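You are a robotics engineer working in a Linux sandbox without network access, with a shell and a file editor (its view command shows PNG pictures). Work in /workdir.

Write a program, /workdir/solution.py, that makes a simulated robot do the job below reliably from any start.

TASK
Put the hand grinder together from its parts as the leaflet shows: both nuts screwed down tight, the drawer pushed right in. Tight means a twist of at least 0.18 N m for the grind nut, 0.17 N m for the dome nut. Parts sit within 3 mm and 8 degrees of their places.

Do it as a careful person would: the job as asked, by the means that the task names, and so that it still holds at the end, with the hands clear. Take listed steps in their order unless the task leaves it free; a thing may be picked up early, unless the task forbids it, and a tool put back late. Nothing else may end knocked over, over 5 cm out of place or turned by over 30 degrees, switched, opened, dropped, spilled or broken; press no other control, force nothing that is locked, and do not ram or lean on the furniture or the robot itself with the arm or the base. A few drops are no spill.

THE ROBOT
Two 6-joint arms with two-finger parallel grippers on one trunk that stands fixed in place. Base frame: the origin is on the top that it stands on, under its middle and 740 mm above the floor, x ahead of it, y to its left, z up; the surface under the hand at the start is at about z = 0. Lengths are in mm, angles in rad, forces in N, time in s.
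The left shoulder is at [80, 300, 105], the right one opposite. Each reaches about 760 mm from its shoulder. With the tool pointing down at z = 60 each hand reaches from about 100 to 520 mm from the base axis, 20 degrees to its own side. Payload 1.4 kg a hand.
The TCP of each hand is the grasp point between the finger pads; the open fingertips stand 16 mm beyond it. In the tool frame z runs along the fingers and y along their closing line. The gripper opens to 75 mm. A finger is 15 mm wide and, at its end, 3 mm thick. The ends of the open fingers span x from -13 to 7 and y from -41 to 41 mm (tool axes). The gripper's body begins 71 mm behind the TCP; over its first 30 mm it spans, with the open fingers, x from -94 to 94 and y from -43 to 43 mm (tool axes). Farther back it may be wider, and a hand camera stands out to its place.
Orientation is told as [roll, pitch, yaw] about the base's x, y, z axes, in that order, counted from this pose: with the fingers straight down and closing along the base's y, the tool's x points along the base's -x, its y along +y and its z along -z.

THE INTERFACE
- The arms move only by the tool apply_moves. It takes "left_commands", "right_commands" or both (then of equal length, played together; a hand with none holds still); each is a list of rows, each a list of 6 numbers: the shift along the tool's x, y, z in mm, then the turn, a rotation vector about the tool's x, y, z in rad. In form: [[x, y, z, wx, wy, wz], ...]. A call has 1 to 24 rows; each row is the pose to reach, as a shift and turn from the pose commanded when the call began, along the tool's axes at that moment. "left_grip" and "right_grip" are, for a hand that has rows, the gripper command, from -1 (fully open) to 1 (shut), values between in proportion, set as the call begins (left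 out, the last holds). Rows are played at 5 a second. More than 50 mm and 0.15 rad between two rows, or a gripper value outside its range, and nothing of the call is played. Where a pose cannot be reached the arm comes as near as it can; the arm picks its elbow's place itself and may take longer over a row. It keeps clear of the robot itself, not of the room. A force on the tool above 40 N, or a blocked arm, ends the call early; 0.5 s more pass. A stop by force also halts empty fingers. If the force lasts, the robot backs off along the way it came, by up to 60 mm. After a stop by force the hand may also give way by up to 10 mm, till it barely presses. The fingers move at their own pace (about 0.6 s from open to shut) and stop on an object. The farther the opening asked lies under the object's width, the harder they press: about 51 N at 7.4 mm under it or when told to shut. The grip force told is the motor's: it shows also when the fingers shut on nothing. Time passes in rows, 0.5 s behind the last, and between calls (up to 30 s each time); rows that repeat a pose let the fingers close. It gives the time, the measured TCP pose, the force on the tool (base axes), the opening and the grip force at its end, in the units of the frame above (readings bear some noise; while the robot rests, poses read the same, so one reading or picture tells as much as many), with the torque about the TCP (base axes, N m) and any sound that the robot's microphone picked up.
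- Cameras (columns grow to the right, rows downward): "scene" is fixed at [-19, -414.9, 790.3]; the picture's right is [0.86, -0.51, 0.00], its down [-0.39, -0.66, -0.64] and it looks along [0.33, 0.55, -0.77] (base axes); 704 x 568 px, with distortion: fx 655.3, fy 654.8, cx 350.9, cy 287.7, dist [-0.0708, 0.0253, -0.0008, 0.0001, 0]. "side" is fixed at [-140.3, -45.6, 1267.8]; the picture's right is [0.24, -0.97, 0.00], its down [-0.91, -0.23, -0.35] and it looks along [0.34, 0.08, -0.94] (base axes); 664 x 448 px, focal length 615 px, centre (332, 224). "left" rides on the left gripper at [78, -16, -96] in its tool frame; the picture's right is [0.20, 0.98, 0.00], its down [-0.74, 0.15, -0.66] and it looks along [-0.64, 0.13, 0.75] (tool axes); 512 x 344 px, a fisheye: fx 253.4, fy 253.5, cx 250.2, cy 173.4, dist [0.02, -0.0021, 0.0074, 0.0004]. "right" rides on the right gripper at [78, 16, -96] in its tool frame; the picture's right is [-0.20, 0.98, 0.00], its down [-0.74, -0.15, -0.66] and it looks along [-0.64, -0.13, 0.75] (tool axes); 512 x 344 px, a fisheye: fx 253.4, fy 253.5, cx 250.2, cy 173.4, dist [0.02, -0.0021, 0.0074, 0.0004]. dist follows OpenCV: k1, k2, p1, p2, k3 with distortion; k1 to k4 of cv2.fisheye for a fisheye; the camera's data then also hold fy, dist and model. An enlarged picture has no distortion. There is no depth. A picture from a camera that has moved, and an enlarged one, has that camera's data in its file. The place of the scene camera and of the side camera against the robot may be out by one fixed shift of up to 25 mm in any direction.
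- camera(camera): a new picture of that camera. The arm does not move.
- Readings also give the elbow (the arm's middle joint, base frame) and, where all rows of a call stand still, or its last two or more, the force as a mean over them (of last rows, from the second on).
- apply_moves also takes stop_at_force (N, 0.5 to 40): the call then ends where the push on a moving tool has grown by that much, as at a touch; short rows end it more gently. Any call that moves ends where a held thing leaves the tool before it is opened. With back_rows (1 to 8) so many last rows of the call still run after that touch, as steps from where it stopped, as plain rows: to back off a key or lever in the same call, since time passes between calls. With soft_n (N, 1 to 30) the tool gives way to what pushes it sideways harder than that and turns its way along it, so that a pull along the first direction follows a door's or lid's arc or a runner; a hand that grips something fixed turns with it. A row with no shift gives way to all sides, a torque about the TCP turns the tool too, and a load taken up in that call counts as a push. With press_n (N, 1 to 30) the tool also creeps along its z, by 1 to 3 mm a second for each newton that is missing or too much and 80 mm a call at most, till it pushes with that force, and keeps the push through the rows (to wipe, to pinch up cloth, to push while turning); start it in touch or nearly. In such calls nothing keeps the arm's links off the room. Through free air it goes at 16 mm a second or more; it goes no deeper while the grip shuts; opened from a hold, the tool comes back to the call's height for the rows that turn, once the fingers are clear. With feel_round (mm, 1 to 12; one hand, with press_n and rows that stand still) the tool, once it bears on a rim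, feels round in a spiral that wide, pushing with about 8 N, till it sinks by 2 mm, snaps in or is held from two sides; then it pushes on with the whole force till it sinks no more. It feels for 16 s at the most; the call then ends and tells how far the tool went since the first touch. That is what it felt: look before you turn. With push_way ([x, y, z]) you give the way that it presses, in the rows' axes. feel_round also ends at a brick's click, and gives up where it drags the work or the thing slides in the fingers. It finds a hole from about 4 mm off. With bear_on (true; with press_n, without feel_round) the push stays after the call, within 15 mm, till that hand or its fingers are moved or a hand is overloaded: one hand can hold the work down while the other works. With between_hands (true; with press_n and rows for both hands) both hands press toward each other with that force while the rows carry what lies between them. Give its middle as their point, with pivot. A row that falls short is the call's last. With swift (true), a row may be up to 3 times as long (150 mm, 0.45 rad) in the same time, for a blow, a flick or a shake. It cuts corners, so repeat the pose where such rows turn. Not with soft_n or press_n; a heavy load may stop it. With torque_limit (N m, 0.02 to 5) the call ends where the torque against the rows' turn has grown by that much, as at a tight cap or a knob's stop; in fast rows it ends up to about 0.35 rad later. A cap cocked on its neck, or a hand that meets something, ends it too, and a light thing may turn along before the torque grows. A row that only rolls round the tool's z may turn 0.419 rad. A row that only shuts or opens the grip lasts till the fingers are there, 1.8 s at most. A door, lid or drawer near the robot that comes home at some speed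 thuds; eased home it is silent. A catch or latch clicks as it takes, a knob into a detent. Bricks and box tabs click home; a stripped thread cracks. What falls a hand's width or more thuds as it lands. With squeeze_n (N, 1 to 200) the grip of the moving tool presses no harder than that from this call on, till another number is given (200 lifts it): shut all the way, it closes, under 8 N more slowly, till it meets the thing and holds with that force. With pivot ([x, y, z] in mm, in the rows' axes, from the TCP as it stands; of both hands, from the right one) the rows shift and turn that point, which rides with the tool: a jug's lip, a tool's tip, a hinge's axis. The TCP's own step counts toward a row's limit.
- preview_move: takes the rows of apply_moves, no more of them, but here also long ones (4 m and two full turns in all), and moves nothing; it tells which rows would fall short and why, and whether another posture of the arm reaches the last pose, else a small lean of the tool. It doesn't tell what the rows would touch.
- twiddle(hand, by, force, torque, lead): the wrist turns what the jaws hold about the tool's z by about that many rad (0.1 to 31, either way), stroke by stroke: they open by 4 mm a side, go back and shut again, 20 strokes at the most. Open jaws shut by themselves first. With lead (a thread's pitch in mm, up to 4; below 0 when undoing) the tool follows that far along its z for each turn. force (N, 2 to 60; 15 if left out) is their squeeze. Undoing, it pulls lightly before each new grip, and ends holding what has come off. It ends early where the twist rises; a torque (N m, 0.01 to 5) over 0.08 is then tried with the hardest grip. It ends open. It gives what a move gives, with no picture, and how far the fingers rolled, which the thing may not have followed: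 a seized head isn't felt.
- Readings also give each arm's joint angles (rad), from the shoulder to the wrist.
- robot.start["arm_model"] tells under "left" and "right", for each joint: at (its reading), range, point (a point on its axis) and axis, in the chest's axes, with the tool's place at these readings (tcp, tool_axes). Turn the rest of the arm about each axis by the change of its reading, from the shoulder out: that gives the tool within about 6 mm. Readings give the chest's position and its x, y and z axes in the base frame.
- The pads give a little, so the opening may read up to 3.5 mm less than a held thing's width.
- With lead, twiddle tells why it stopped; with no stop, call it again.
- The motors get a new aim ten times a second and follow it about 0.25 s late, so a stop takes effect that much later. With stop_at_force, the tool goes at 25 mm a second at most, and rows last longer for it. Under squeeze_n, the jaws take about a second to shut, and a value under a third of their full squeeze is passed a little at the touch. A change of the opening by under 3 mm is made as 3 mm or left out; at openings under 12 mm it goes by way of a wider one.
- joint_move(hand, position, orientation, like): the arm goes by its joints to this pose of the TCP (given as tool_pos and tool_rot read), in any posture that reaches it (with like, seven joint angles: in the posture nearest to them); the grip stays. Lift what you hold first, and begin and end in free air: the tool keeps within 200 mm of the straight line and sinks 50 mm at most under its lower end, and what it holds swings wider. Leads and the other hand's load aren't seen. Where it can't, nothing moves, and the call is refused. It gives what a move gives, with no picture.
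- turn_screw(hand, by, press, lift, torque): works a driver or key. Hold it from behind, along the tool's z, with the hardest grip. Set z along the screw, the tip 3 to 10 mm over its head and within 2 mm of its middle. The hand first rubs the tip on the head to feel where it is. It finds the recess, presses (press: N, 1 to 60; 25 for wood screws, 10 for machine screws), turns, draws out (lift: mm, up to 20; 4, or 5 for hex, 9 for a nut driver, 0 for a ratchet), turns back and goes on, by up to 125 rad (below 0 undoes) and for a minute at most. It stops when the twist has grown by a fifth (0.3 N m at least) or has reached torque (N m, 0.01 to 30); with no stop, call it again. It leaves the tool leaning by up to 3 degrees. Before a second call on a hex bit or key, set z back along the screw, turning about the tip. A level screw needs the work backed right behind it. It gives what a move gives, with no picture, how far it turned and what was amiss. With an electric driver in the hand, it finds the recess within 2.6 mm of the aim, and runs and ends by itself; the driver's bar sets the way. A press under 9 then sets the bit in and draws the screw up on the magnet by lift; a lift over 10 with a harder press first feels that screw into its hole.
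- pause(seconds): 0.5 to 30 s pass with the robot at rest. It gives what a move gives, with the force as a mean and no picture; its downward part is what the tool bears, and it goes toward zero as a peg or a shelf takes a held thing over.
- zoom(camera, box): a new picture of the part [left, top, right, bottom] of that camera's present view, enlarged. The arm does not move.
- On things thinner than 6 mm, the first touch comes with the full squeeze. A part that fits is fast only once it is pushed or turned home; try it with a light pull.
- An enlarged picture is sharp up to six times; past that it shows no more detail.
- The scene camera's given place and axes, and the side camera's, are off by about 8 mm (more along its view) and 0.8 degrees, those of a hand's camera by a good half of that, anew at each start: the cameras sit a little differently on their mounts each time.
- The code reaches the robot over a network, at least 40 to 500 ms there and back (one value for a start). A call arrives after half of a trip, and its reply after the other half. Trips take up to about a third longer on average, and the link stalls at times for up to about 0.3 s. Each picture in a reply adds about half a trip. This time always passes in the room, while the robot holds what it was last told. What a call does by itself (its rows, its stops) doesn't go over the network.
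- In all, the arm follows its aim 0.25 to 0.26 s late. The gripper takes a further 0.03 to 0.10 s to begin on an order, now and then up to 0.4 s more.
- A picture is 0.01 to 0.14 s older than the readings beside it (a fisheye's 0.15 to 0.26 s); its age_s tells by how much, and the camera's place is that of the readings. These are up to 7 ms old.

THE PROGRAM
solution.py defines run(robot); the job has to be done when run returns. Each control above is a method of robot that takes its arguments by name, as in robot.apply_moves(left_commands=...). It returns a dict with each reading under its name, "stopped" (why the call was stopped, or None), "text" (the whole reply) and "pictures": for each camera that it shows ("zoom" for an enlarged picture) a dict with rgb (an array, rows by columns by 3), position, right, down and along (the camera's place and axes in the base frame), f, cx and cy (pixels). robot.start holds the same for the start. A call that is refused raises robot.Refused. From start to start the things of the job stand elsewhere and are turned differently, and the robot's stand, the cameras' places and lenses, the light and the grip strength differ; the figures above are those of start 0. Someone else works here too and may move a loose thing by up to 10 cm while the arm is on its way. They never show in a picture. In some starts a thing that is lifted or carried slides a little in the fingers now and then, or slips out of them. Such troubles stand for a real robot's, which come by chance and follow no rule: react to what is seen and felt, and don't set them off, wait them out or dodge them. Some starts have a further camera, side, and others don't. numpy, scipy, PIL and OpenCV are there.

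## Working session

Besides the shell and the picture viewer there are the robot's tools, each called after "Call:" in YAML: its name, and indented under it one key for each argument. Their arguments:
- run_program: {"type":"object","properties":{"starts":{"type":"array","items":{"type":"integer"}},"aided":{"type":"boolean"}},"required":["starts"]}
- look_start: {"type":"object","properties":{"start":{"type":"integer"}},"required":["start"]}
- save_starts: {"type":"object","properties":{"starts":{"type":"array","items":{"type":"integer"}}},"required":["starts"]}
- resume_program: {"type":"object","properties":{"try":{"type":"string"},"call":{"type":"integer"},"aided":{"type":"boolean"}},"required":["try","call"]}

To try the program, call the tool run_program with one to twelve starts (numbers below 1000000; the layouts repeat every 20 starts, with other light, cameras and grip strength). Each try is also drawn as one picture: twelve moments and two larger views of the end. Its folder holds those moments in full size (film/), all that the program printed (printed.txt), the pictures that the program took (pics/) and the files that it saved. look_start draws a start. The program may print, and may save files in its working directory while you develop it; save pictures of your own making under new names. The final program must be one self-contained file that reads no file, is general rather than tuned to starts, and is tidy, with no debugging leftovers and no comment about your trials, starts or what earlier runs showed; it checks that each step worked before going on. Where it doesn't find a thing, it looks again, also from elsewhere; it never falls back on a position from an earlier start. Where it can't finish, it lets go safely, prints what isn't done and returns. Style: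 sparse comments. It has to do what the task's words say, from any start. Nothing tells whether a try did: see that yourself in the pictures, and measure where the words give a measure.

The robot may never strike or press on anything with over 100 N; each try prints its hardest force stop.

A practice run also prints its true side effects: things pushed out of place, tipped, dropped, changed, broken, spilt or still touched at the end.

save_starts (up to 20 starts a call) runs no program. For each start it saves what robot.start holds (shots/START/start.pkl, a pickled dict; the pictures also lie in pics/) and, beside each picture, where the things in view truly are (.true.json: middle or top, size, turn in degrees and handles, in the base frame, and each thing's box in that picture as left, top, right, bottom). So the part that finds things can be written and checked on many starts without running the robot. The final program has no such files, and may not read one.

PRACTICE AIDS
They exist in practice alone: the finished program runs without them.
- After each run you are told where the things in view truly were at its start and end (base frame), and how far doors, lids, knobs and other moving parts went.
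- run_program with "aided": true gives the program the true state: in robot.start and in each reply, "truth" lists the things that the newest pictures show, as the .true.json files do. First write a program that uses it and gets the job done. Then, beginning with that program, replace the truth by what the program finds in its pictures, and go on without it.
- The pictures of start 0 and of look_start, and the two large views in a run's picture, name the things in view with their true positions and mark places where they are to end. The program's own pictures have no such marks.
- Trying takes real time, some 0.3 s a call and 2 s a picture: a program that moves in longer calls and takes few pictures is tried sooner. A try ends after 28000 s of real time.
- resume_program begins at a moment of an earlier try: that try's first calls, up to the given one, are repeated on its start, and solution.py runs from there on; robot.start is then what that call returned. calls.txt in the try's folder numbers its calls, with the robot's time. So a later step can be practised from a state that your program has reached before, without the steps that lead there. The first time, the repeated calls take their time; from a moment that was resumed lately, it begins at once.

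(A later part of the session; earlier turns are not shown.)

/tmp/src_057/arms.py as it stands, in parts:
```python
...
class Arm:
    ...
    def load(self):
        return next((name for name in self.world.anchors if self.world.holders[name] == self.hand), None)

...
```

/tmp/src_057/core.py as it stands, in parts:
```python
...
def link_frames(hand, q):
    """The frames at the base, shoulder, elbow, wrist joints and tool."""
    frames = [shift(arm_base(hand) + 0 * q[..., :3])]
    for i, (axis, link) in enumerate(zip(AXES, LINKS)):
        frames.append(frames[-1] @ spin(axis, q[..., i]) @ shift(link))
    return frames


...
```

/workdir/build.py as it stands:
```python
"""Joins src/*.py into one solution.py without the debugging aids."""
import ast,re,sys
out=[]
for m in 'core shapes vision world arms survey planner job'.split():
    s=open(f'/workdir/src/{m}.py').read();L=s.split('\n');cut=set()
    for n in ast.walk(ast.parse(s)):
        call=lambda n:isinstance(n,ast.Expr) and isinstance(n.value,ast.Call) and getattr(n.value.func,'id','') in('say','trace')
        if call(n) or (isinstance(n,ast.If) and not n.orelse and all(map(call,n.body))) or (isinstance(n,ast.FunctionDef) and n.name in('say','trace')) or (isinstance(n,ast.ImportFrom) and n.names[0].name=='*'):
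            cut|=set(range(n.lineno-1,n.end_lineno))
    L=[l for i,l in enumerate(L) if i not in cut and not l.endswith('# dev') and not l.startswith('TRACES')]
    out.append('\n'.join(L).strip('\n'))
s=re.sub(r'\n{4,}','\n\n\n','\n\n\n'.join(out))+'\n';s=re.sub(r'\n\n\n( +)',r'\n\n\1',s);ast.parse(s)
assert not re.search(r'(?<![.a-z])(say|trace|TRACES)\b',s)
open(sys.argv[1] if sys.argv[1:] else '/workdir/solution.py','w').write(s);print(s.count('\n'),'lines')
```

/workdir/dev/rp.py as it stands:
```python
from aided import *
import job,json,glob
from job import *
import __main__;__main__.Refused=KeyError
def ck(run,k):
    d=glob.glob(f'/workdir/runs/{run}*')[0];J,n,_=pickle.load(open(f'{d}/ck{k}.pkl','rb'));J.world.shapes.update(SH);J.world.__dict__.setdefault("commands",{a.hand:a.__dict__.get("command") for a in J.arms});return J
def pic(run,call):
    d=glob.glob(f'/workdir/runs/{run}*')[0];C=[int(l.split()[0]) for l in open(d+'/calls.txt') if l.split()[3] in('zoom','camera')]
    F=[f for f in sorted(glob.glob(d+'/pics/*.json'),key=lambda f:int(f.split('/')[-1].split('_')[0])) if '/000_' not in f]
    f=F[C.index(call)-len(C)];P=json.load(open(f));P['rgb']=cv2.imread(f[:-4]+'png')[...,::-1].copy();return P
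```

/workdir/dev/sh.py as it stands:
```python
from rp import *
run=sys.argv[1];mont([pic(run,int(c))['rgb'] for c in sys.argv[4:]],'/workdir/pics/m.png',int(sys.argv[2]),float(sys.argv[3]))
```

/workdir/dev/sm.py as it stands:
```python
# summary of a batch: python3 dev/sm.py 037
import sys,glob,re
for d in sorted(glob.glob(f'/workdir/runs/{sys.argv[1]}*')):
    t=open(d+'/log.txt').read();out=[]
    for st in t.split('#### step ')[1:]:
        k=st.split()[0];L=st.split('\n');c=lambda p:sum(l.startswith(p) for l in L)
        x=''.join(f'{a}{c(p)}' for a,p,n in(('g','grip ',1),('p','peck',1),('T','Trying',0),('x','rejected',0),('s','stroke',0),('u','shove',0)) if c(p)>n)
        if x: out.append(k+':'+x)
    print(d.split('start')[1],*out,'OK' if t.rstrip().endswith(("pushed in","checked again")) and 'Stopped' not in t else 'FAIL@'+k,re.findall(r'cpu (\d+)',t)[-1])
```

Call:
run_program:
  starts: [123,125,131,120,124,109,115,116,117,118,119,121]

```text
start 123: the program ran to its end; ended at 1252 s after 607 calls; force stops 0; side effects: none; picture: runs/057_start123/film.png
truly, at the start (base frame, mm): hand grinder body middle [384.0, 58.0, 93.0], turned 163.0 degrees; cone burr middle [147.0, 273.0, 16.0], turned 70.0 degrees; ring burr middle [188.0, 8.0, 20.0], turned 110.0 degrees; copper hopper middle [380.0, 239.0, 36.0], turned -138.0 degrees; lock ring middle [246.0, 110.0, 15.0], turned -115.0 degrees; hand grinder crank middle [303.0, -110.0, 28.0], turned -84.0 degrees; hand grinder drawer middle [409.0, -108.0, 31.0], turned -84.0 degrees; grind nut middle [123.0, 4.0, 5.0], turned -39.0 degrees; dome nut middle [147.0, -175.0, 11.0], turned -119.0 degrees; green staff t-shirt middle [333.0, 533.0, 40.0], its own corners (two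 of the hem, then the upper outer ends) [[410.0, 434.0, 2.0], [213.0, 535.0, 2.0], [220.0, 519.0, 19.0], [385.0, 541.0, 1.0]], the middle of its top edge [254.0, 580.0, 11.0], 14% lying open; grinder leaflet middle [588.0, 114.0, 133.0], turned -87.0 degrees; grinder parts board middle [323.0, 50.0, 5.0], turned -84.0 degrees
truly, at the end (base frame, mm): hand grinder body middle [384.0, 58.0, 93.0], turned 163.0 degrees; cone burr middle [385.0, 62.0, 85.0], turned -28.0 degrees; ring burr middle [385.0, 62.0, 84.0], turned 80.0 degrees; copper hopper middle [385.0, 62.0, 108.0], turned 165.0 degrees; lock ring middle [385.0, 61.0, 149.0], turned -107.0 degrees; hand grinder crank middle [345.0, 75.0, 172.0], turned 161.0 degrees; hand grinder drawer middle [392.0, 83.0, 45.0], turned 163.0 degrees; grind nut middle [385.0, 62.0, 139.0], turned 81.0 degrees; dome nut middle [385.0, 62.0, 176.0], turned -101.0 degrees; grinder parts board middle [323.0, 50.0, 5.0], turned -85.0 degrees; grinder leaflet middle [588.0, 114.0, 133.0], turned -87.0 degrees
Done: the crank checked again

start 125: the program ran to its end; ended at 2042 s after 876 calls; force stops 4, the hardest at 47 N; side effects: none; picture: runs/057_start125/film.png
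truly, at the start (base frame, mm): hand grinder body middle [384.0, 21.0, 93.0], turned -85.0 degrees; cone burr middle [331.0, 252.0, 21.0], turned -78.0 degrees; ring burr middle [249.0, 7.0, 20.0], turned 43.0 degrees; copper hopper middle [424.0, 227.0, 36.0], turned -85.0 degrees; lock ring middle [311.0, 120.0, 15.0], turned 36.0 degrees; hand grinder crank middle [313.0, -190.0, 28.0], turned 81.0 degrees; hand grinder drawer middle [431.0, -141.0, 31.0], turned -85.0 degrees; grind nut middle [255.0, -92.0, 15.0], turned -85.0 degrees; dome nut middle [228.0, -182.0, 20.0], turned 118.0 degrees; green staff t-shirt middle [349.0, 478.0, 40.0], its own corners (two of the hem, then the upper outer ends) [[426.0, 378.0, 2.0], [228.0, 478.0, 2.0], [236.0, 462.0, 19.0], [401.0, 486.0, 1.0]], the middle of its top edge [270.0, 524.0, 11.0], 14% lying open; grinder parts board middle [346.0, 17.0, 5.0], turned -85.0 degrees; grinder leaflet middle [623.0, 18.0, 133.0], turned -83.0 degrees
truly, at the end (base frame, mm): hand grinder body middle [385.0, 21.0, 93.0], turned -85.0 degrees; cone burr middle [381.0, 20.0, 85.0], turned -94.0 degrees; ring burr middle [381.0, 21.0, 84.0], turned 20.0 degrees; copper hopper middle [381.0, 21.0, 108.0], turned -83.0 degrees; lock ring middle [381.0, 21.0, 149.0], turned 48.0 degrees; hand grinder crank middle [385.0, -21.0, 172.0], turned -86.0 degrees; hand grinder drawer middle [359.0, 18.0, 45.0], turned -85.0 degrees; grind nut middle [381.0, 21.0, 139.0], turned -111.0 degrees; dome nut middle [381.0, 21.0, 176.0], turned 159.0 degrees; green staff t-shirt middle [349.0, 478.0, 40.0], its own corners (two of the hem, then the upper outer ends) [[426.0, 378.0, 2.0], [228.0, 478.0, 2.0], [236.0, 462.0, 19.0], [401.0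, 486.0, 1.0]], the middle of its top edge [270.0, 524.0, 11.0], 14% lying open
Trying again: the cone burr was not gripped
Trying again: the cone burr is not where it was
Trying again: a part slipped out of the right hand
Done: the crank checked again

start 131: the program ran to its end; ended at 1453 s after 622 calls; force stops 0; side effects: none; picture: runs/057_start131/film.png
truly, at the start (base frame, mm): hand grinder body middle [439.0, 20.0, 93.0], turned -87.0 degrees; cone burr middle [240.0, 177.0, 21.0], turned 100.0 degrees; ring burr middle [226.0, 238.0, 20.0], turned -30.0 degrees; copper hopper middle [211.0, 84.0, 36.0], turned 56.0 degrees; lock ring middle [264.0, -60.0, 15.0], turned 140.0 degrees; hand grinder crank middle [442.0, 154.0, 28.0], turned 161.0 degrees; hand grinder drawer middle [418.0, -119.0, 31.0], turned -88.0 degrees; grind nut middle [286.0, -4.0, 15.0], turned -12.0 degrees; dome nut middle [173.0, -150.0, 11.0], turned 104.0 degrees; green staff t-shirt middle [402.0, 467.0, 40.0], its own corners (two of the hem, then the upper outer ends) [[467.0, 359.0, 2.0], [283.0, 482.0, 2.0], [288.0, 465.0, 19.0], [455.0, 469.0, 1.0]], the middle of its top edge [329.0, 522.0, 11.0], 14% lying open; grinder parts board middle [341.0, 43.0, 5.0], turned -88.0 degrees; grinder leaflet middle [614.0, 13.0, 133.0], turned -90.0 degrees
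truly, at the end (base frame, mm): hand grinder body middle [439.0, 20.0, 93.0], turned -87.0 degrees; cone burr middle [435.0, 20.0, 85.0], turned 148.0 degrees; ring burr middle [435.0, 20.0, 84.0], turned -30.0 degrees; copper hopper middle [435.0, 20.0, 108.0], turned 94.0 degrees; lock ring middle [435.0, 21.0, 149.0], turned 156.0 degrees; hand grinder crank middle [436.0, -22.0, 172.0], turned -90.0 degrees; hand grinder drawer middle [413.0, 19.0, 45.0], turned -87.0 degrees; grind nut middle [435.0, 20.0, 139.0], turned -3.0 degrees; dome nut middle [435.0, 20.0, 176.0], turned -157.0 degrees; grinder parts board middle [340.0, 43.0, 5.0], turned -88.0 degrees; green staff t-shirt middle [402.0, 467.0, 40.0], its own corners (two of the hem, then the upper outer ends) [[467.0, 359.0, 2.0], [283.0, 482.0, 2.0], [288.0, 465.0, 19.0], [455.0, 469.0, 1.0]], the middle of its top edge [329.0, 522.0, 11.0], 14% lying open
Done: the crank checked again

start 120: the program ran to its end; ended at 1290 s after 617 calls; force stops 0; side effects: none; picture: runs/057_start120/film.png
truly, at the start (base frame, mm): hand grinder body middle [395.0, 14.0, 93.0], turned 139.0 degrees; cone burr middle [224.0, 151.0, 21.0], turned 167.0 degrees; ring burr middle [305.0, 310.0, 17.0], turned 61.0 degrees; copper hopper middle [458.0, 165.0, 36.0], turned 120.0 degrees; lock ring middle [220.0, -65.0, 15.0], turned -154.0 degrees; hand grinder crank middle [228.0, 59.0, 28.0], turned 90.0 degrees; hand grinder drawer middle [371.0, -134.0, 31.0], turned -101.0 degrees; grind nut middle [191.0, -27.0, 15.0], turned 0.0 degrees; dome nut middle [198.0, -176.0, 20.0], turned 154.0 degrees; green staff t-shirt middle [462.0, 492.0, 40.0], its own corners (two of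 the hem, then the upper outer ends) [[515.0, 377.0, 2.0], [345.0, 520.0, 2.0], [349.0, 502.0, 19.0], [515.0, 488.0, 1.0]], the middle of its top edge [395.0, 555.0, 11.0], 14% lying open; grinder parts board middle [333.0, 42.0, 5.0], turned -101.0 degrees; grinder leaflet middle [629.0, 44.0, 133.0], turned -95.0 degrees
truly, at the end (base frame, mm): hand grinder body middle [396.0, 19.0, 93.0], turned -133.0 degrees; cone burr middle [394.0, 20.0, 85.0], turned -154.0 degrees; ring burr middle [394.0, 21.0, 84.0], turned -3.0 degrees; copper hopper middle [394.0, 21.0, 108.0], turned 48.0 degrees; lock ring middle [394.0, 21.0, 149.0], turned -130.0 degrees; hand grinder crank middle [364.0, -9.0, 172.0], turned -135.0 degrees; hand grinder drawer middle [378.0, 37.0, 45.0], turned -133.0 degrees; grind nut middle [394.0, 21.0, 139.0], turned 23.0 degrees; dome nut middle [394.0, 21.0, 176.0], turned -173.0 degrees; grinder parts board middle [333.0, 42.0, 5.0], turned -101.0 degrees
Done: the crank checked again

start 124: the program ran to its end; ended at 1392 s after 591 calls; force stops 0; side effects: none; picture: runs/057_start124/film.png
truly, at the start (base frame, mm): hand grinder body middle [338.0, 36.0, 93.0], turned -97.0 degrees; cone burr middle [303.0, 251.0, 21.0], turned -53.0 degrees; ring burr middle [218.0, 180.0, 20.0], turned -91.0 degrees; copper hopper middle [433.0, 230.0, 36.0], turned 170.0 degrees; lock ring middle [235.0, 71.0, 15.0], turned -174.0 degrees; hand grinder crank middle [125.0, 16.0, 13.0], turned 86.0 degrees; hand grinder drawer middle [351.0, -132.0, 31.0], turned -97.0 degrees; grind nut middle [234.0, -38.0, 15.0], turned 154.0 degrees; dome nut middle [234.0, -194.0, 20.0], turned 43.0 degrees; green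 staff t-shirt middle [408.0, 474.0, 40.0], its own corners (two of the hem, then the upper outer ends) [[461.0, 360.0, 2.0], [291.0, 502.0, 2.0], [295.0, 485.0, 19.0], [461.0, 471.0, 1.0]], the middle of its top edge [342.0, 537.0, 11.0], 14% lying open; grinder parts board middle [300.0, 40.0, 5.0], turned -97.0 degrees; grinder leaflet middle [570.0, 0.0, 133.0], turned -96.0 degrees
truly, at the end (base frame, mm): hand grinder body middle [337.0, 33.0, 93.0], turned -112.0 degrees; cone burr middle [334.0, 34.0, 85.0], turned -77.0 degrees; ring burr middle [334.0, 34.0, 84.0], turned -125.0 degrees; copper hopper middle [334.0, 34.0, 108.0], turned 71.0 degrees; lock ring middle [334.0, 35.0, 149.0], turned -162.0 degrees; hand grinder crank middle [318.0, -5.0, 172.0], turned -112.0 degrees; hand grinder drawer middle [313.0, 41.0, 45.0], turned -112.0 degrees; grind nut middle [334.0, 34.0, 139.0], turned 137.0 degrees; dome nut middle [334.0, 34.0, 176.0], turned 121.0 degrees; grinder parts board middle [300.0, 40.0, 5.0], turned -97.0 degrees; green staff t-shirt middle [408.0, 474.0, 40.0], its own corners (two of the hem, then the upper outer ends) [[461.0, 360.0, 2.0], [291.0, 502.0, 2.0], [295.0, 485.0, 19.0], [461.0, 471.0, 1.0]], the middle of its top edge [342.0, 537.0, 11.0], 14% lying open
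Done: the crank checked again

start 109: the program ran to its end; ended at 1196 s after 562 calls; force stops 0; side effects: none; picture: runs/057_start109/film.png
truly, at the start (base frame, mm): hand grinder body middle [344.0, 45.0, 93.0], turned -38.0 degrees; cone burr middle [467.0, 332.0, 16.0], turned -66.0 degrees; ring burr middle [368.0, 223.0, 20.0], turned -107.0 degrees; copper hopper middle [530.0, 175.0, 36.0], turned -65.0 degrees; lock ring middle [77.0, 54.0, 10.0], turned -94.0 degrees; hand grinder crank middle [265.0, 175.0, 28.0], turned 22.0 degrees; hand grinder drawer middle [254.0, -74.0, 31.0], turned -53.0 degrees; grind nut middle [199.0, 109.0, 15.0], turned -123.0 degrees; dome nut middle [115.0, -38.0, 20.0], turned -160.0 degrees; grinder leaflet middle [509.0, -98.0, 133.0], turned -134.0 degrees; grinder parts board middle [333.0, 93.0, 5.0], turned -136.0 degrees; green staff t-shirt middle [700.0, 367.0, 40.0], its own corners (two of the hem, then the upper outer ends) [[667.0, 245.0, 2.0], [627.0, 463.0, 2.0], [619.0, 447.0, 19.0], [738.0, 330.0, 1.0]], the middle of its top edge [688.0, 457.0, 11.0], 14% lying open; coffee filter bag middle [726.0, -195.0, 168.0], turned 56.0 degrees; coffee filter bag middle [778.0, -248.0, 168.0], turned 50.0 degrees; coffee dripper middle [711.0, -355.0, 356.0], turned 44.0 degrees; coffee filter bag middle [830.0, -302.0, 168.0], turned 28.0 degrees
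truly, at the end (base frame, mm): hand grinder body middle [345.0, 45.0, 93.0], turned -38.0 degrees; cone burr middle [343.0, 42.0, 85.0], turned -88.0 degrees; ring burr middle [343.0, 42.0, 84.0], turned -94.0 degrees; copper hopper middle [342.0, 42.0, 108.0], turned -36.0 degrees; lock ring middle [343.0, 42.0, 149.0], turned 105.0 degrees; hand grinder crank middle [377.0, 18.0, 172.0], turned -36.0 degrees; hand grinder drawer middle [330.0, 24.0, 45.0], turned -38.0 degrees; grind nut middle [343.0, 42.0, 139.0], turned -148.0 degrees; dome nut middle [343.0, 42.0, 176.0], turned 119.0 degrees; grinder leaflet middle [509.0, -98.0, 133.0], turned -134.0 degrees; grinder parts board middle [333.0, 93.0, 5.0], turned -136.0 degrees; coffee dripper middle [711.0, -355.0, 356.0], turned 44.0 degrees
Trying again: the cone burr is not where it was
Done: the crank checked again

start 115: the program ran to its end; ended at 1104 s after 565 calls; force stops 0; side effects: none; picture: runs/057_start115/film.png
truly, at the start (base frame, mm): hand grinder body middle [358.0, 114.0, 93.0], turned -1.0 degrees; cone burr middle [180.0, -87.0, 21.0], turned -108.0 degrees; ring burr middle [244.0, 112.0, 20.0], turned 114.0 degrees; copper hopper middle [220.0, 305.0, 36.0], turned 83.0 degrees; lock ring middle [179.0, 61.0, 15.0], turned -15.0 degrees; hand grinder crank middle [270.0, -77.0, 28.0], turned -94.0 degrees; hand grinder drawer middle [363.0, -117.0, 31.0], turned 75.0 degrees; grind nut middle [164.0, -14.0, 13.0], turned -108.0 degrees; dome nut middle [201.0, -134.0, 20.0], turned -94.0 degrees; grinder leaflet middle [614.0, 173.0, 133.0], turned -96.0 degrees; green staff t-shirt middle [447.0, 532.0, 40.0], its own corners (two of the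 hem, then the upper outer ends) [[499.0, 417.0, 2.0], [330.0, 561.0, 2.0], [334.0, 544.0, 19.0], [500.0, 528.0, 1.0]], the middle of its top edge [381.0, 595.0, 11.0], 14% lying open; grinder parts board middle [315.0, 77.0, 5.0], turned -94.0 degrees
truly, at the end (base frame, mm): hand grinder body middle [358.0, 114.0, 93.0], turned -1.0 degrees; cone burr middle [358.0, 110.0, 85.0], turned -69.0 degrees; ring burr middle [358.0, 110.0, 84.0], turned 111.0 degrees; copper hopper middle [358.0, 110.0, 108.0], turned 1.0 degrees; lock ring middle [358.0, 110.0, 149.0], turned 14.0 degrees; hand grinder crank middle [400.0, 110.0, 172.0], turned -1.0 degrees; hand grinder drawer middle [358.0, 88.0, 45.0], turned -1.0 degrees; grind nut middle [358.0, 110.0, 139.0], turned 133.0 degrees; dome nut middle [358.0, 110.0, 176.0], turned -52.0 degrees; grinder parts board middle [315.0, 77.0, 5.0], turned -94.0 degrees; grinder leaflet middle [614.0, 173.0, 133.0], turned -96.0 degrees
Trying again: the ring burr is not where it was
Done: the crank checked again

start 116: the program ran to its end; ended at 1234 s after 558 calls; force stops 0; side effects: none; picture: runs/057_start116/film.png
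truly, at the start (base frame, mm): hand grinder body middle [370.0, 90.0, 93.0], turned -88.0 degrees; cone burr middle [328.0, 187.0, 21.0], turned 23.0 degrees; ring burr middle [398.0, 222.0, 20.0], turned -168.0 degrees; copper hopper middle [249.0, 110.0, 36.0], turned -94.0 degrees; lock ring middle [216.0, 34.0, 15.0], turned 133.0 degrees; hand grinder crank middle [234.0, 255.0, 28.0], turned 5.0 degrees; hand grinder drawer middle [394.0, -60.0, 31.0], turned 2.0 degrees; grind nut middle [280.0, -4.0, 15.0], turned 158.0 degrees; dome nut middle [183.0, -124.0, 14.0], turned 91.0 degrees; grinder parts board middle [332.0, 89.0, 5.0], turned -88.0 degrees; green staff t-shirt middle [414.0, 535.0, 40.0], its own corners (two of the hem, then the upper outer ends) [[477.0, 426.0, 2.0], [296.0, 554.0, 2.0], [301.0, 537.0, 19.0], [467.0, 536.0, 1.0]], the middle of its top edge [343.0, 592.0, 11.0], 14% lying open; grinder leaflet middle [613.0, 76.0, 133.0], turned -92.0 degrees; label roll middle [832.0, 385.0, 189.0], turned 88.0 degrees
truly, at the end (base frame, mm): hand grinder body middle [371.0, 90.0, 93.0], turned -89.0 degrees; cone burr middle [368.0, 90.0, 85.0], turned 83.0 degrees; ring burr middle [368.0, 90.0, 84.0], turned -148.0 degrees; copper hopper middle [367.0, 90.0, 108.0], turned -88.0 degrees; lock ring middle [367.0, 90.0, 149.0], turned 165.0 degrees; hand grinder crank middle [368.0, 48.0, 172.0], turned -90.0 degrees; hand grinder drawer middle [345.0, 89.0, 45.0], turned -89.0 degrees; grind nut middle [368.0, 90.0, 139.0], turned 176.0 degrees; dome nut middle [368.0, 90.0, 176.0], turned -175.0 degrees; grinder parts board middle [332.0, 89.0, 5.0], turned -88.0 degrees
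Trying again: no clear way for the right arm
Trying again: a part slipped out of the left hand
Done: the crank checked again

start 117: the program ran to its end; ended at 1083 s after 564 calls; force stops 0; side effects: none; picture: runs/057_start117/film.png
truly, at the start (base frame, mm): hand grinder body middle [363.0, -5.0, 93.0], turned -82.0 degrees; cone burr middle [263.0, -25.0, 21.0], turned 173.0 degrees; ring burr middle [238.0, 147.0, 20.0], turned 85.0 degrees; copper hopper middle [399.0, 211.0, 36.0], turned -169.0 degrees; lock ring middle [276.0, -189.0, 15.0], turned 159.0 degrees; hand grinder crank middle [312.0, -171.0, 28.0], turned -82.0 degrees; hand grinder drawer middle [418.0, -164.0, 31.0], turned -82.0 degrees; grind nut middle [194.0, -72.0, 15.0], turned 55.0 degrees; dome nut middle [256.0, -240.0, 20.0], turned -82.0 degrees; green staff t-shirt middle [338.0, 461.0, 40.0], its own corners (two of the hem, then the upper outer ends) [[415.0, 361.0, 2.0], [218.0, 462.0, 2.0], [225.0, 446.0, 19.0], [390.0, 469.0, 1.0]], the middle of its top edge [259.0, 507.0, 11.0], 14% lying open; grinder parts board middle [325.0, -11.0, 5.0], turned -82.0 degrees; grinder leaflet middle [600.0, -8.0, 133.0], turned -82.0 degrees; coffee filter bag middle [798.0, 139.0, 168.0], turned 108.0 degrees; label printer cover middle [772.0, 476.0, 246.0], turned to -0.0 degrees (shut 0.0, open 100.0)
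truly, at the end (base frame, mm): hand grinder body middle [363.0, -6.0, 93.0], turned -82.0 degrees; cone burr middle [360.0, -6.0, 85.0], turned 155.0 degrees; ring burr middle [360.0, -6.0, 84.0], turned 68.0 degrees; copper hopper middle [360.0, -5.0, 108.0], turned 100.0 degrees; lock ring middle [360.0, -5.0, 149.0], turned -155.0 degrees; hand grinder crank middle [366.0, -48.0, 172.0], turned -83.0 degrees; hand grinder drawer middle [337.0, -9.0, 45.0], turned -82.0 degrees; grind nut middle [360.0, -6.0, 139.0], turned 74.0 degrees; dome nut middle [360.0, -6.0, 176.0], turned -34.0 degrees; green staff t-shirt middle [338.0, 461.0, 40.0], its own corners (two of the hem, then the upper outer ends) [[415.0, 361.0, 2.0], [218.0, 462.0, 2.0], [225.0, 446.0, 19.0], [390.0, 469.0, 1.0]], the middle of its top edge [259.0, 507.0, 11.0], 14% lying open; grinder parts board middle [325.0, -11.0, 5.0], turned -82.0 degrees
truly, parts that move: label printer cover turns from 0 (shut) to 100 (open) degrees: -0 at the start, -0 to -0 on the way, -0 at the end
Trying again: the ring burr does not show between the fingers
Trying again: the ring burr is not where it was
Done: the crank checked again

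start 118: the program ran to its end; ended at 1035 s after 521 calls; force stops 0; side effects: none; picture: runs/057_start118/film.png
truly, at the start (base frame, mm): hand grinder body middle [344.0, 57.0, 93.0], turned 9.0 degrees; cone burr middle [196.0, 134.0, 21.0], turned 26.0 degrees; ring burr middle [283.0, 221.0, 20.0], turned -153.0 degrees; copper hopper middle [204.0, -99.0, 36.0], turned -24.0 degrees; lock ring middle [228.0, 63.0, 15.0], turned 137.0 degrees; hand grinder crank middle [293.0, -133.0, 28.0], turned -90.0 degrees; hand grinder drawer middle [399.0, -117.0, 31.0], turned 126.0 degrees; grind nut middle [206.0, 9.0, 15.0], turned -160.0 degrees; dome nut middle [201.0, -197.0, 20.0], turned -21.0 degrees; green staff t-shirt middle [372.0, 486.0, 40.0], its own corners (two of the hem, then the upper outer ends) [[442.0, 381.0, 2.0], [252.0, 495.0, 2.0], [258.0, 478.0, 19.0], [424.0, 490.0, 1.0]], the middle of its top edge [296.0, 537.0, 11.0], 14% lying open; grinder parts board middle [328.0, 24.0, 5.0], turned -90.0 degrees; grinder leaflet middle [598.0, -13.0, 133.0], turned -89.0 degrees; label roll middle [799.0, 367.0, 189.0], turned 93.0 degrees; coffee filter bag middle [810.0, 134.0, 168.0], turned 104.0 degrees
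truly, at the end (base frame, mm): hand grinder body middle [344.0, 57.0, 93.0], turned 9.0 degrees; cone burr middle [345.0, 54.0, 85.0], turned 18.0 degrees; ring burr middle [344.0, 53.0, 84.0], turned 167.0 degrees; copper hopper middle [344.0, 53.0, 108.0], turned 11.0 degrees; lock ring middle [344.0, 54.0, 149.0], turned 127.0 degrees; hand grinder crank middle [386.0, 62.0, 172.0], turned 11.0 degrees; hand grinder drawer middle [348.0, 31.0, 45.0], turned 9.0 degrees; grind nut middle [345.0, 54.0, 139.0], turned -170.0 degrees; dome nut middle [345.0, 54.0, 176.0], turned -20.0 degrees; grinder parts board middle [328.0, 24.0, 5.0], turned -90.0 degrees; green staff t-shirt middle [372.0, 486.0, 40.0], its own corners (two of the hem, then the upper outer ends) [[442.0, 381.0, 2.0], [252.0, 495.0, 2.0], [258.0, 478.0, 19.0], [424.0, 490.0, 1.0]], the middle of its top edge [296.0, 537.0, 11.0], 14% lying open
Done: the crank checked again

start 119: the program ran to its end; ended at 1036 s after 504 calls; force stops 0; side effects: none; picture: runs/057_start119/film.png
truly, at the start (base frame, mm): hand grinder body middle [362.0, 4.0, 93.0], turned -175.0 degrees; cone burr middle [200.0, 132.0, 16.0], turned -105.0 degrees; ring burr middle [242.0, 225.0, 20.0], turned 98.0 degrees; copper hopper middle [372.0, 156.0, 36.0], turned -98.0 degrees; lock ring middle [238.0, 1.0, 15.0], turned -178.0 degrees; hand grinder crank middle [298.0, -147.0, 28.0], turned -94.0 degrees; hand grinder drawer middle [403.0, -163.0, 31.0], turned -94.0 degrees; grind nut middle [207.0, -87.0, 15.0], turned -85.0 degrees; dome nut middle [254.0, -186.0, 20.0], turned 120.0 degrees; green staff t-shirt middle [428.0, 449.0, 40.0], its own corners (two of the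 hem, then the upper outer ends) [[489.0, 339.0, 2.0], [309.0, 469.0, 2.0], [315.0, 451.0, 19.0], [481.0, 449.0, 1.0]], the middle of its top edge [357.0, 507.0, 11.0], 14% lying open; grinder parts board middle [345.0, 7.0, 5.0], turned -94.0 degrees; grinder leaflet middle [617.0, -8.0, 133.0], turned -90.0 degrees
truly, at the end (base frame, mm): hand grinder body middle [362.0, 4.0, 93.0], turned -175.0 degrees; cone burr middle [362.0, 7.0, 85.0], turned 120.0 degrees; ring burr middle [362.0, 7.0, 84.0], turned 9.0 degrees; copper hopper middle [362.0, 8.0, 108.0], turned -173.0 degrees; lock ring middle [363.0, 7.0, 149.0], turned 175.0 degrees; hand grinder crank middle [320.0, 4.0, 172.0], turned -176.0 degrees; hand grinder drawer middle [361.0, 30.0, 45.0], turned -175.0 degrees; grind nut middle [362.0, 7.0, 139.0], turned -65.0 degrees; dome nut middle [362.0, 7.0, 176.0], turned 157.0 degrees; green staff t-shirt middle [428.0, 449.0, 40.0], its own corners (two of the hem, then the upper outer ends) [[489.0, 339.0, 2.0], [309.0, 469.0, 2.0], [315.0, 451.0, 19.0], [481.0, 449.0, 1.0]], the middle of its top edge [357.0, 507.0, 11.0], 14% lying open; grinder parts board middle [346.0, 6.0, 5.0], turned -94.0 degrees
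truly, parts that move: label printer cover turns from 0 (shut) to 100 (open) degrees: -0 at the start, -0 to -0 on the way, -0 at the end
Done: the crank checked again

start 121: the program ran to its end; ended at 1282 s after 640 calls; force stops 0; side effects: none; picture: runs/057_start121/film.png
truly, at the start (base frame, mm): hand grinder body middle [390.0, 163.0, 93.0], turned 24.0 degrees; cone burr middle [464.0, 359.0, 14.0], turned -92.0 degrees; ring burr middle [226.0, 167.0, 20.0], turned -160.0 degrees; copper hopper middle [259.0, 383.0, 36.0], turned -59.0 degrees; lock ring middle [279.0, 62.0, 15.0], turned -94.0 degrees; hand grinder crank middle [182.0, 39.0, 18.0], turned -80.0 degrees; hand grinder drawer middle [383.0, -21.0, 31.0], turned 126.0 degrees; grind nut middle [246.0, 103.0, 15.0], turned 22.0 degrees; dome nut middle [280.0, -81.0, 20.0], turned 62.0 degrees; grinder parts board middle [320.0, 169.0, 5.0], turned -85.0 degrees; grinder leaflet middle [588.0, 194.0, 133.0], turned -85.0 degrees; green staff t-shirt middle [335.0, 626.0, 40.0], its own corners (two of the hem, then the upper outer ends) [[410.0, 525.0, 2.0], [214.0, 629.0, 2.0], [222.0, 613.0, 19.0], [387.0, 633.0, 1.0]], the middle of its top edge [257.0, 674.0, 11.0], 14% lying open; coffee filter bag middle [790.0, 296.0, 168.0], turned 107.0 degrees; label roll middle [768.0, 528.0, 189.0], turned 95.0 degrees
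truly, at the end (base frame, mm): hand grinder body middle [389.0, 162.0, 93.0], turned 24.0 degrees; cone burr middle [390.0, 159.0, 85.0], turned -10.0 degrees; ring burr middle [390.0, 159.0, 84.0], turned -157.0 degrees; copper hopper middle [390.0, 159.0, 108.0], turned -155.0 degrees; lock ring middle [390.0, 159.0, 149.0], turned -53.0 degrees; hand grinder crank middle [429.0, 176.0, 172.0], turned 23.0 degrees; hand grinder drawer middle [399.0, 138.0, 45.0], turned 23.0 degrees; grind nut middle [391.0, 159.0, 139.0], turned 42.0 degrees; dome nut middle [391.0, 159.0, 176.0], turned 89.0 degrees; grinder parts board middle [320.0, 169.0, 5.0], turned -85.0 degrees; grinder leaflet middle [588.0, 194.0, 133.0], turned -85.0 degrees
Trying again: the left arm fell short
Trying again: the right arm cannot reach
Done: the crank checked again
```

```bash
cd /workdir; python3 build.py; cp solution.py /tmp/built_057.py; rm -rf /tmp/src_057; cp -r src /tmp/src_057; python3 dev/sm.py 057; dev/lg 057_start125 1 | grep -v "^sight\|^body\|^weigh\|joints allow\|^chest\|^stroke\|^height\|^at grip\|^low look" | cut -c1-130 | head -120
```

```text
1969 lines
109 1:g2p3T1 4:g2 5:s17 6:g2 8:g2 10:s16 12:s2 14:p2 OK 195
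115 1:p2 2:g2T1 5:s17 10:s14 12:s5 14:g2 OK 171
116 5:s17 8:p3T1 9:T1 10:s14 12:s4 OK 201
117 2:g3p3T2x2 3:x1 5:s17 10:s15 12:s4 14:g2 OK 173
118 5:s17 10:s14 12:s4 14:g2 OK 169
119 5:s17 10:s14 12:s5 OK 159
120 4:g2 5:s19 8:g2p2x1 9:g2 10:s17 12:s6 14:g3p2 OK 205
121 1:g3 2:g2T1 3:g2p2 5:s18 8:g2 10:s14 12:s6 14:g2p4T1x1 OK 247
123 1:g2p3 5:s17 8:g2p5x3 9:g2 10:s14 12:s8 OK 216
124 5:s18 8:g2p2 10:s15 11:x1 12:s6 14:g2 OK 204
125 1:g8T3 5:s20 8:g2x4 10:s17 12:s4 14:g3T1x1 OK 398
131 5:s19 9:g3p2 10:s16 12:s6 OK 252
#### step 1 fit ('cone burr',) call 105 cpu 99
grip cone burr right 6.18 1.68 inf phi 130.0 tilt 41.1 29.0
inspect cone burr 0.7 0.56 False 2.18
found cone burr right [256.26 -95.02 20.98] 179.98
grip cone burr right 6.4 1.9 inf phi 130.0 tilt 49.99 29.0
inspect cone burr 0.66 0.75 True 12.52
stopped: stopped in row 3 (right hand): the force on the tool passed its limit at 47 N (the readings are from after the stop); the
stopped: stopped in row 11 (right hand): the force on the tool passed its limit at 43 N (the readings are from after the stop); th
stopped: stopped in row 3 (right hand): the force on the tool passed its limit at 44 N (the readings are from after the stop); the
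stopped: stopped in row 2 (right hand): the force on the tool passed its limit at 47 N (the readings are from after the stop); the
width 0.0
Trying again: the cone burr was not gripped
grip cone burr left 7.04 1.5 inf phi 130.0 tilt 50.24 29.0
inspect cone burr 0.46 0.46 True 3.17
width 0.0
Trying again: the cone burr was not gripped
grip cone burr right 6.34 1.82 inf phi 130.0 tilt 41.69 29.0
inspect cone burr 0.69 0.78 True 16.32
grip cone burr right 7.06 1.83 inf phi 140.0 tilt 39.89 29.0
inspect cone burr 0.67 0.79 True 2.03
width 28.8
in hand right <c71!34> [-6.16 -0.75 20.29] 172.41
in hand right <c51!100> [-3.26 0.09 17.48] 89.06
inspect cone burr 0.6 0.53 True 3.81
grip cone burr left 1.66 0.97 1.66 phi 60.0 tilt 38.46 29.0
inspect cone burr 0.33 0.41 False 3.81
Trying again: the cone burr is not where it was
found cone burr left [338.15 250.62 26.17] 77.87
grip cone burr left 1.42 0.74 1.42 phi 60.0 tilt 28.4 29.0
inspect cone burr 0.63 0.27 False 0.0
found cone burr left [339.19 248.76 21.02] 0.01
grip cone burr left 1.78 0.8 1.78 phi 40.0 tilt 40.01 29.0
inspect cone burr 0.71 0.66 True 3.86
width 27.9
in hand left <c69> [0.09 0.09 9.59] 0.2
peck [0. 0.] 92.5 [92.02 1.01 0. 0.]
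lowered [9.41 1.1 0. 0.]
seat cone burr ['ri', 'sc', 'si'] <b69 b77 b71 c77 c77 c76 c78 c76 c76 c79 c76 c75 c79 c77 c76> [-0.49 0.52 1.15 0.] 0.74
Done: the cone burr fitted
#### step 2 fit ('ring burr',) call 229 cpu 256
grip ring burr right 0.71 0.05 0.71 phi 40.0 tilt 39.96 44.0
inspect ring burr 0.93 0.81 True 3.92
width 43.5
in hand right <r69> [7.08 -0.03 13.62] 1.61
peck [0. 0.] 5 [6.22 0.66 0.01 0.]
lowered [0.84 0.74 0.03 0.]
seat ring burr ['le', 'sc', 'si'] <b67 b77 b76 r71 r73 r70 r73 r70 r70> [-0.41 0.35 0.18 0.] 0.57
Done: the ring burr fitted
#### step 3 fit ('hopper',) call 269 cpu 265
grip hopper left 0.56 0.07 0.56 phi 40.0 tilt 39.98 20
inspect hopper 0.79 0.76 True 1.16
width 19.1
in hand left <h66> [15.28 -0.03 25.59] 2.32
peck [0. 0.] 54.5 [52.01 0.77 0.01 0.03]
lowered [1.1 1.44 0.01 0.04]
seat hopper ['ri', 'sc', 'si'] <b70 b80 b74 h73 h81 h84 h84 h81 h73> [-0.12 0.57 0.28 1.78] 0.7
Done: the hopper fitted
#### step 4 fit ('grind nut',) call 302 cpu 272
found grind nut right [232.18 105.21 25.41] 89.42
grip grind nut left 0.8 0.44 0.8 phi 70.0 tilt 20.83 30.0
inspect grind nut 0.31 0.59 False 1.6
width 28.8
in hand left <g73> [4.88 -0.11 11.34] 89.82
peck [0. 0.] 33 [31.59 0.55 0. 0.]
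lowered [7.94 0.59 0. 0.]
seat grind nut ['ri', 'le', 'sc', 'si'] <b67 b55 b73 b73 g57 g39 g69 g56 g69 g48 g57 g50> [7.57 0.17 1.11 0.] 0.33
Done: the grind nut fitted
#### step 5 screw ('grind nut',) call 375 cpu 296
arc right 0.7 [1.96 -0.34]
stopped: stopped in row 8 (right hand): the torque grew by the amount asked; the commanded pose is now the measured one
stopped: stopped in row 5 (right hand): the torque grew by the amount asked; the commanded pose is now the measured one
stopped: stopped in row 5 (right hand): the torque grew by the amount asked; the commanded pose is now the measured one
seat grind nut ['le', 'ri', 'sc', 'si'] <b68 b66 b76 b73 g60 g63 g65 g00 g65 g61 g53!15 g00> [-0.32 0.42 0.49 0.] 0.41
Done: the grind nut tightened
#### step 6 fit ('lock ring',) call 531 cpu 301
grip lock ring left 1.61 0.73 1.61 phi 30.0 tilt 30.0 20.0
inspect lock ring 0.87 0.83 True 0.67
width 18.9
in hand left <l74> [3.12 -0.05 14.45] 0.39
peck [0. 0.] 23 [24.19 1.01 0.01 0.]
lowered [1.97 0.53 0. 0.]
seat lock ring ['ri', 'le', 'sc', 'si'] <b71 b65 b77 b74 l53 l69 l77 l76 l55 l68 l77 l77 l77 l76 l70 l54> [-0.13 0.15 0.93 0.] 0.3
Done: the lock ring fitted
#### step 7 make_room () call 562 cpu 310
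Done: room made for the crank
#### step 8 fit ('crank',) call 562 cpu 311
grip crank right 4.58 0.37 inf phi 20.0 tilt 20.02 22.8
inspect crank 0.8 0.78 True 0.96
width 22.1
in hand right <c71> [-40.98 -0.35 16.71] 1.96
in hand right <c76> [-39.72 -0.45 18.5] 4.5
inspect crank 0.82 0.8 True 1.35
grip crank right 1.22 0.56 1.22 phi 40.0 tilt 39.97 22.8
inspect crank 0.84 0.8 True 1.04
width 22.1
in hand right <c62!18> [-0.27 -42.26 7.1] 16.23
in hand right <b47 c34 c64!37> [3.79 -42.27 9.1] 1.32
rejected scene crank [4.78 -2.49 7.48 0.02 -0.18 0.07] 203.96
rejected side crank [1.47 -1.73 0.95 0. -0.13 -0.02] 84.86
rejected scene crank [1.88 -1.25 3.31 0.06 -0.12 0.05] 120.08
rejected side crank [1.41 -1.58 2. 0.01 -0.15 -0.] 129.71
peck [0. 0.] 13 [12.77 0.83 0.01 0.03]
lowered [1.29 1.03 0.01 0.03]
seat crank ['le', 'ri', 'sc'] <b65 b42 b71 b00 c58 c78 c76 c78 c76 c58> [0.82 0.13 6.58 4.2] 0.43
Done: the crank fitted
#### step 9 fit ('dome nut',) call 622 cpu 326
grip dome nut right 1.08 0.6 1.08 phi 30.0 tilt 30.05 24.0
inspect dome nut 0.71 0.69 True 1.3
width 21.8
in hand right <d56> [0.8 0.14 10.75] 0.31
peck [0. 0.] 7 [7.05 0.48 0. 0.]
lowered [7.05 0.48 0. 0.]
seat dome nut ['le', 'ri', 'sc', 'si'] <b74 b65 b72 b76 d61 d67 d65 d39 d67 d60 d58 d00> [6.68 0.23 1.07 0.] 0.37
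Done: the dome nut fitted
#### step 10 screw ('dome nut', 1.1) call 650 cpu 334
arc left 0.7 [0.29 -1.71]
seat dome nut ['ri', 'le', 'sc', 'si'] <b66 b74 b76 b72 d61 d59 d72 d69 d72 d69 d62 d55> [0.98 0.33 4.64 0.] 0.42
Done: the dome nut run down
#### step 11 line_up_crank () call 716 cpu 339
seat crank ['ri', 'le', 'sc', 'si'] <b73 b73 b78 b75 c74 c76 c74 c75 c76 c76 c75 c72> [0.16 0.3 2.47 5.45] 0.45
```

```bash
cd /workdir; dev/lg 057_start125 x 1 | cut -c1-110 | awk '/^weigh/{if($0 ~ /\[\]/ && ($5<.5||$4<.5)) next} {print}' | head -70; dev/lg 057_start125 1 2 | grep "low look\|at grip" | cut -c1-150 | head -8; ls runs/057_start125/tr | head -3
```

```text
weigh body left 0.72 [0.89] [392.68 15. 90.57]
found body left [392.93 16.58 92.97] 0.07
weigh hopper scene 0.81 [0.99] [435.77 222.29 38.9]
found hopper scene [434.93 223.31 36.02] 0.03
weigh drawer side 0.78 [0.77] [442. -145.55 25.42]
found drawer side [440.58 -146.03 30.13] 0.1
weigh crank side 0.82 [0.88] [320.12 -194.81 31.43]
found crank side [321.04 -194.99 27.89] 0.04
weigh lock ring right 0.8 [0.85] [321.36 119.33 11.74]
found lock ring right [320.77 117.25 14.99] 0.01
weigh ring burr left 0.76 [0.82] [258.27 4.36 20.51]
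found ring burr left [258.33 4.19 20.] 0.04
weigh cone burr right 0.63 [0.67] [264.37 -93.71 13.57]
found cone burr right [263.64 -96.21 22.78] 162.14
weigh dome nut left 0.63 [0.91] [235.25 -187.93 16.87]
found dome nut left [235.03 -185.53 19.88] 0.05
#### step 0 turn_body () call 105 cpu 99
turn costs [1.6]
Done: the body turned to where it can be worked on
low look <f82 b59 f87 b61 b72 b78 f82 b72 f84 b73 b73 b77 c55 c62 c74 c60> [3.53 1.78 -1.68 0.06 -0.1 0.]
at grip [-3.39 8.6 42.45 -0.07 -0.15 0.04]
low look <c46 c52!143> [10.9 -13.1 6.32 -0.05 0.26 0.04]
at grip [0.4 -0.65 2.41 -0. 0. 0.]
low look <c77!16 c79 c81> [1.23 -2.07 -0.11 0.04 -0.03 0.01]
at grip [-0.66 1.36 6.81 0.01 -0. 0.]
low look <c52 c41 f81 b73 f86 b79 b71 b75 c58 c26 c54 c65 c63> [-0.4 -1.4 0.45 -0. -0.01 -0.]
at grip [0.35 -0.76 0.75 -0. -0. 0.]
00.jpg
01.jpg
02.jpg
```

```bash
cd /workdir; awk '$1>92 && $1<150 && ($4=="zoom"||$4=="camera"){printf "%s ",$1}' runs/057_start125/calls.txt; echo;  awk '$1<106 && ($4=="camera"){printf "%s ",$1}' runs/057_start125/calls.txt; cd dev; python3 -c "
from rp import *
M=pickle.load(open('/workdir/runs/057_start125/moves.pkl','rb'))
for m in M:
    if 105<m[0]<126 and m[1]=='right': print(m[0],link_frames('right',m[2])[-1][:3,3].round(1),m[3]['tool_pos'],m[3]['width'],m[3]['ft_force'],m[2])
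"
```

```text
93 94 95 96 97 98 99 100 101 102 103 104 105 109 111 113 128 130 144 146 148 
3 4 7 10 11 12 13 14 15 49 50 51 52 68 69 70 71 89 90 91 92 108 [259.7 -89.5  81.7] [259.4, -89.4, 83.3] 44.9 [0.9, 0.4, 0.5] [ 1.25  0.42  1.79  1.28  0.66 -0.66]
110 [248.6 -93.2  74.9] [249.0, -94.2, 74.0] 44.9 [-0.3, 0.8, -1.3] [ 1.42 -0.1   2.54  0.53  0.87 -1.81]
112 [251.4 -90.2  41.2] [248.4, -84.5, 55.2] 45.1 [-8.5, -0.7, 16.9] [ 1.43  0.06  2.67  0.16  0.95 -1.8 ]
114 [247.2 -80.2  60.4] [247.2, -80.2, 60.4] 44.9 [0.8, -1.8, 2.4] [ 1.47  0.03  2.64  0.21  1.03 -1.89]
115 [247.6 -81.8  63.2] [247.6, -81.8, 63.2] 44.9 [0.0, -2.3, 1.5] [ 1.47  0.04  2.65  0.2   1.06 -1.89]
116 [249.9 -89.   33.8] [246.9, -80.8, 58.1] 45.4 [-11.8, -8.7, 29.3] [ 1.45  0.11  2.68  0.1   0.99 -1.84]
117 [247.7 -82.   66.7] [247.7, -82.0, 66.7] 44.9 [1.2, -2.1, 1.3] [ 1.48  0.05  2.65  0.2   1.09 -1.89]
118 [249.9 -89.   33.9] [247.3, -81.5, 59.7] 45.4 [-14.3, -7.8, 32.2] [ 1.45  0.12  2.68  0.09  1.   -1.84]
119 [247.8 -83.2  67.6] [247.8, -83.2, 67.6] 44.9 [0.5, -1.7, 2.6] [ 1.48  0.06  2.65  0.19  1.11 -1.88]
120 [247.8 -83.2  67.6] [247.6, -81.2, 65.0] 0.0 [-1.2, -1.0, 4.1] [ 1.48  0.06  2.65  0.19  1.11 -1.88]
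122 [247.8 -83.2  67.6] [247.6, -81.3, 65.1] 14.1 [-0.1, 0.7, 2.1] [ 1.48  0.06  2.65  0.19  1.11 -1.88]
123 [248.3 -83.4 117.3] [249.5, -84.1, 108.0] 14.1 [-1.4, 1.0, -4.3] [ 1.48 -0.13  2.55  0.46  1.11 -1.88]
125 [ 276.5 -234.4  377.1] [287.1, -241.2, 362.3] 74.5 [0.0, -0.9, 0.6] [-0.45 -0.6   1.7   1.35 -0.85  1.8 ]
```

```bash
cd /workdir/dev; python3 sh.py 057_start125 4 .75 12 13 14 15 109 111 113 144
```

```text
(no output)
```

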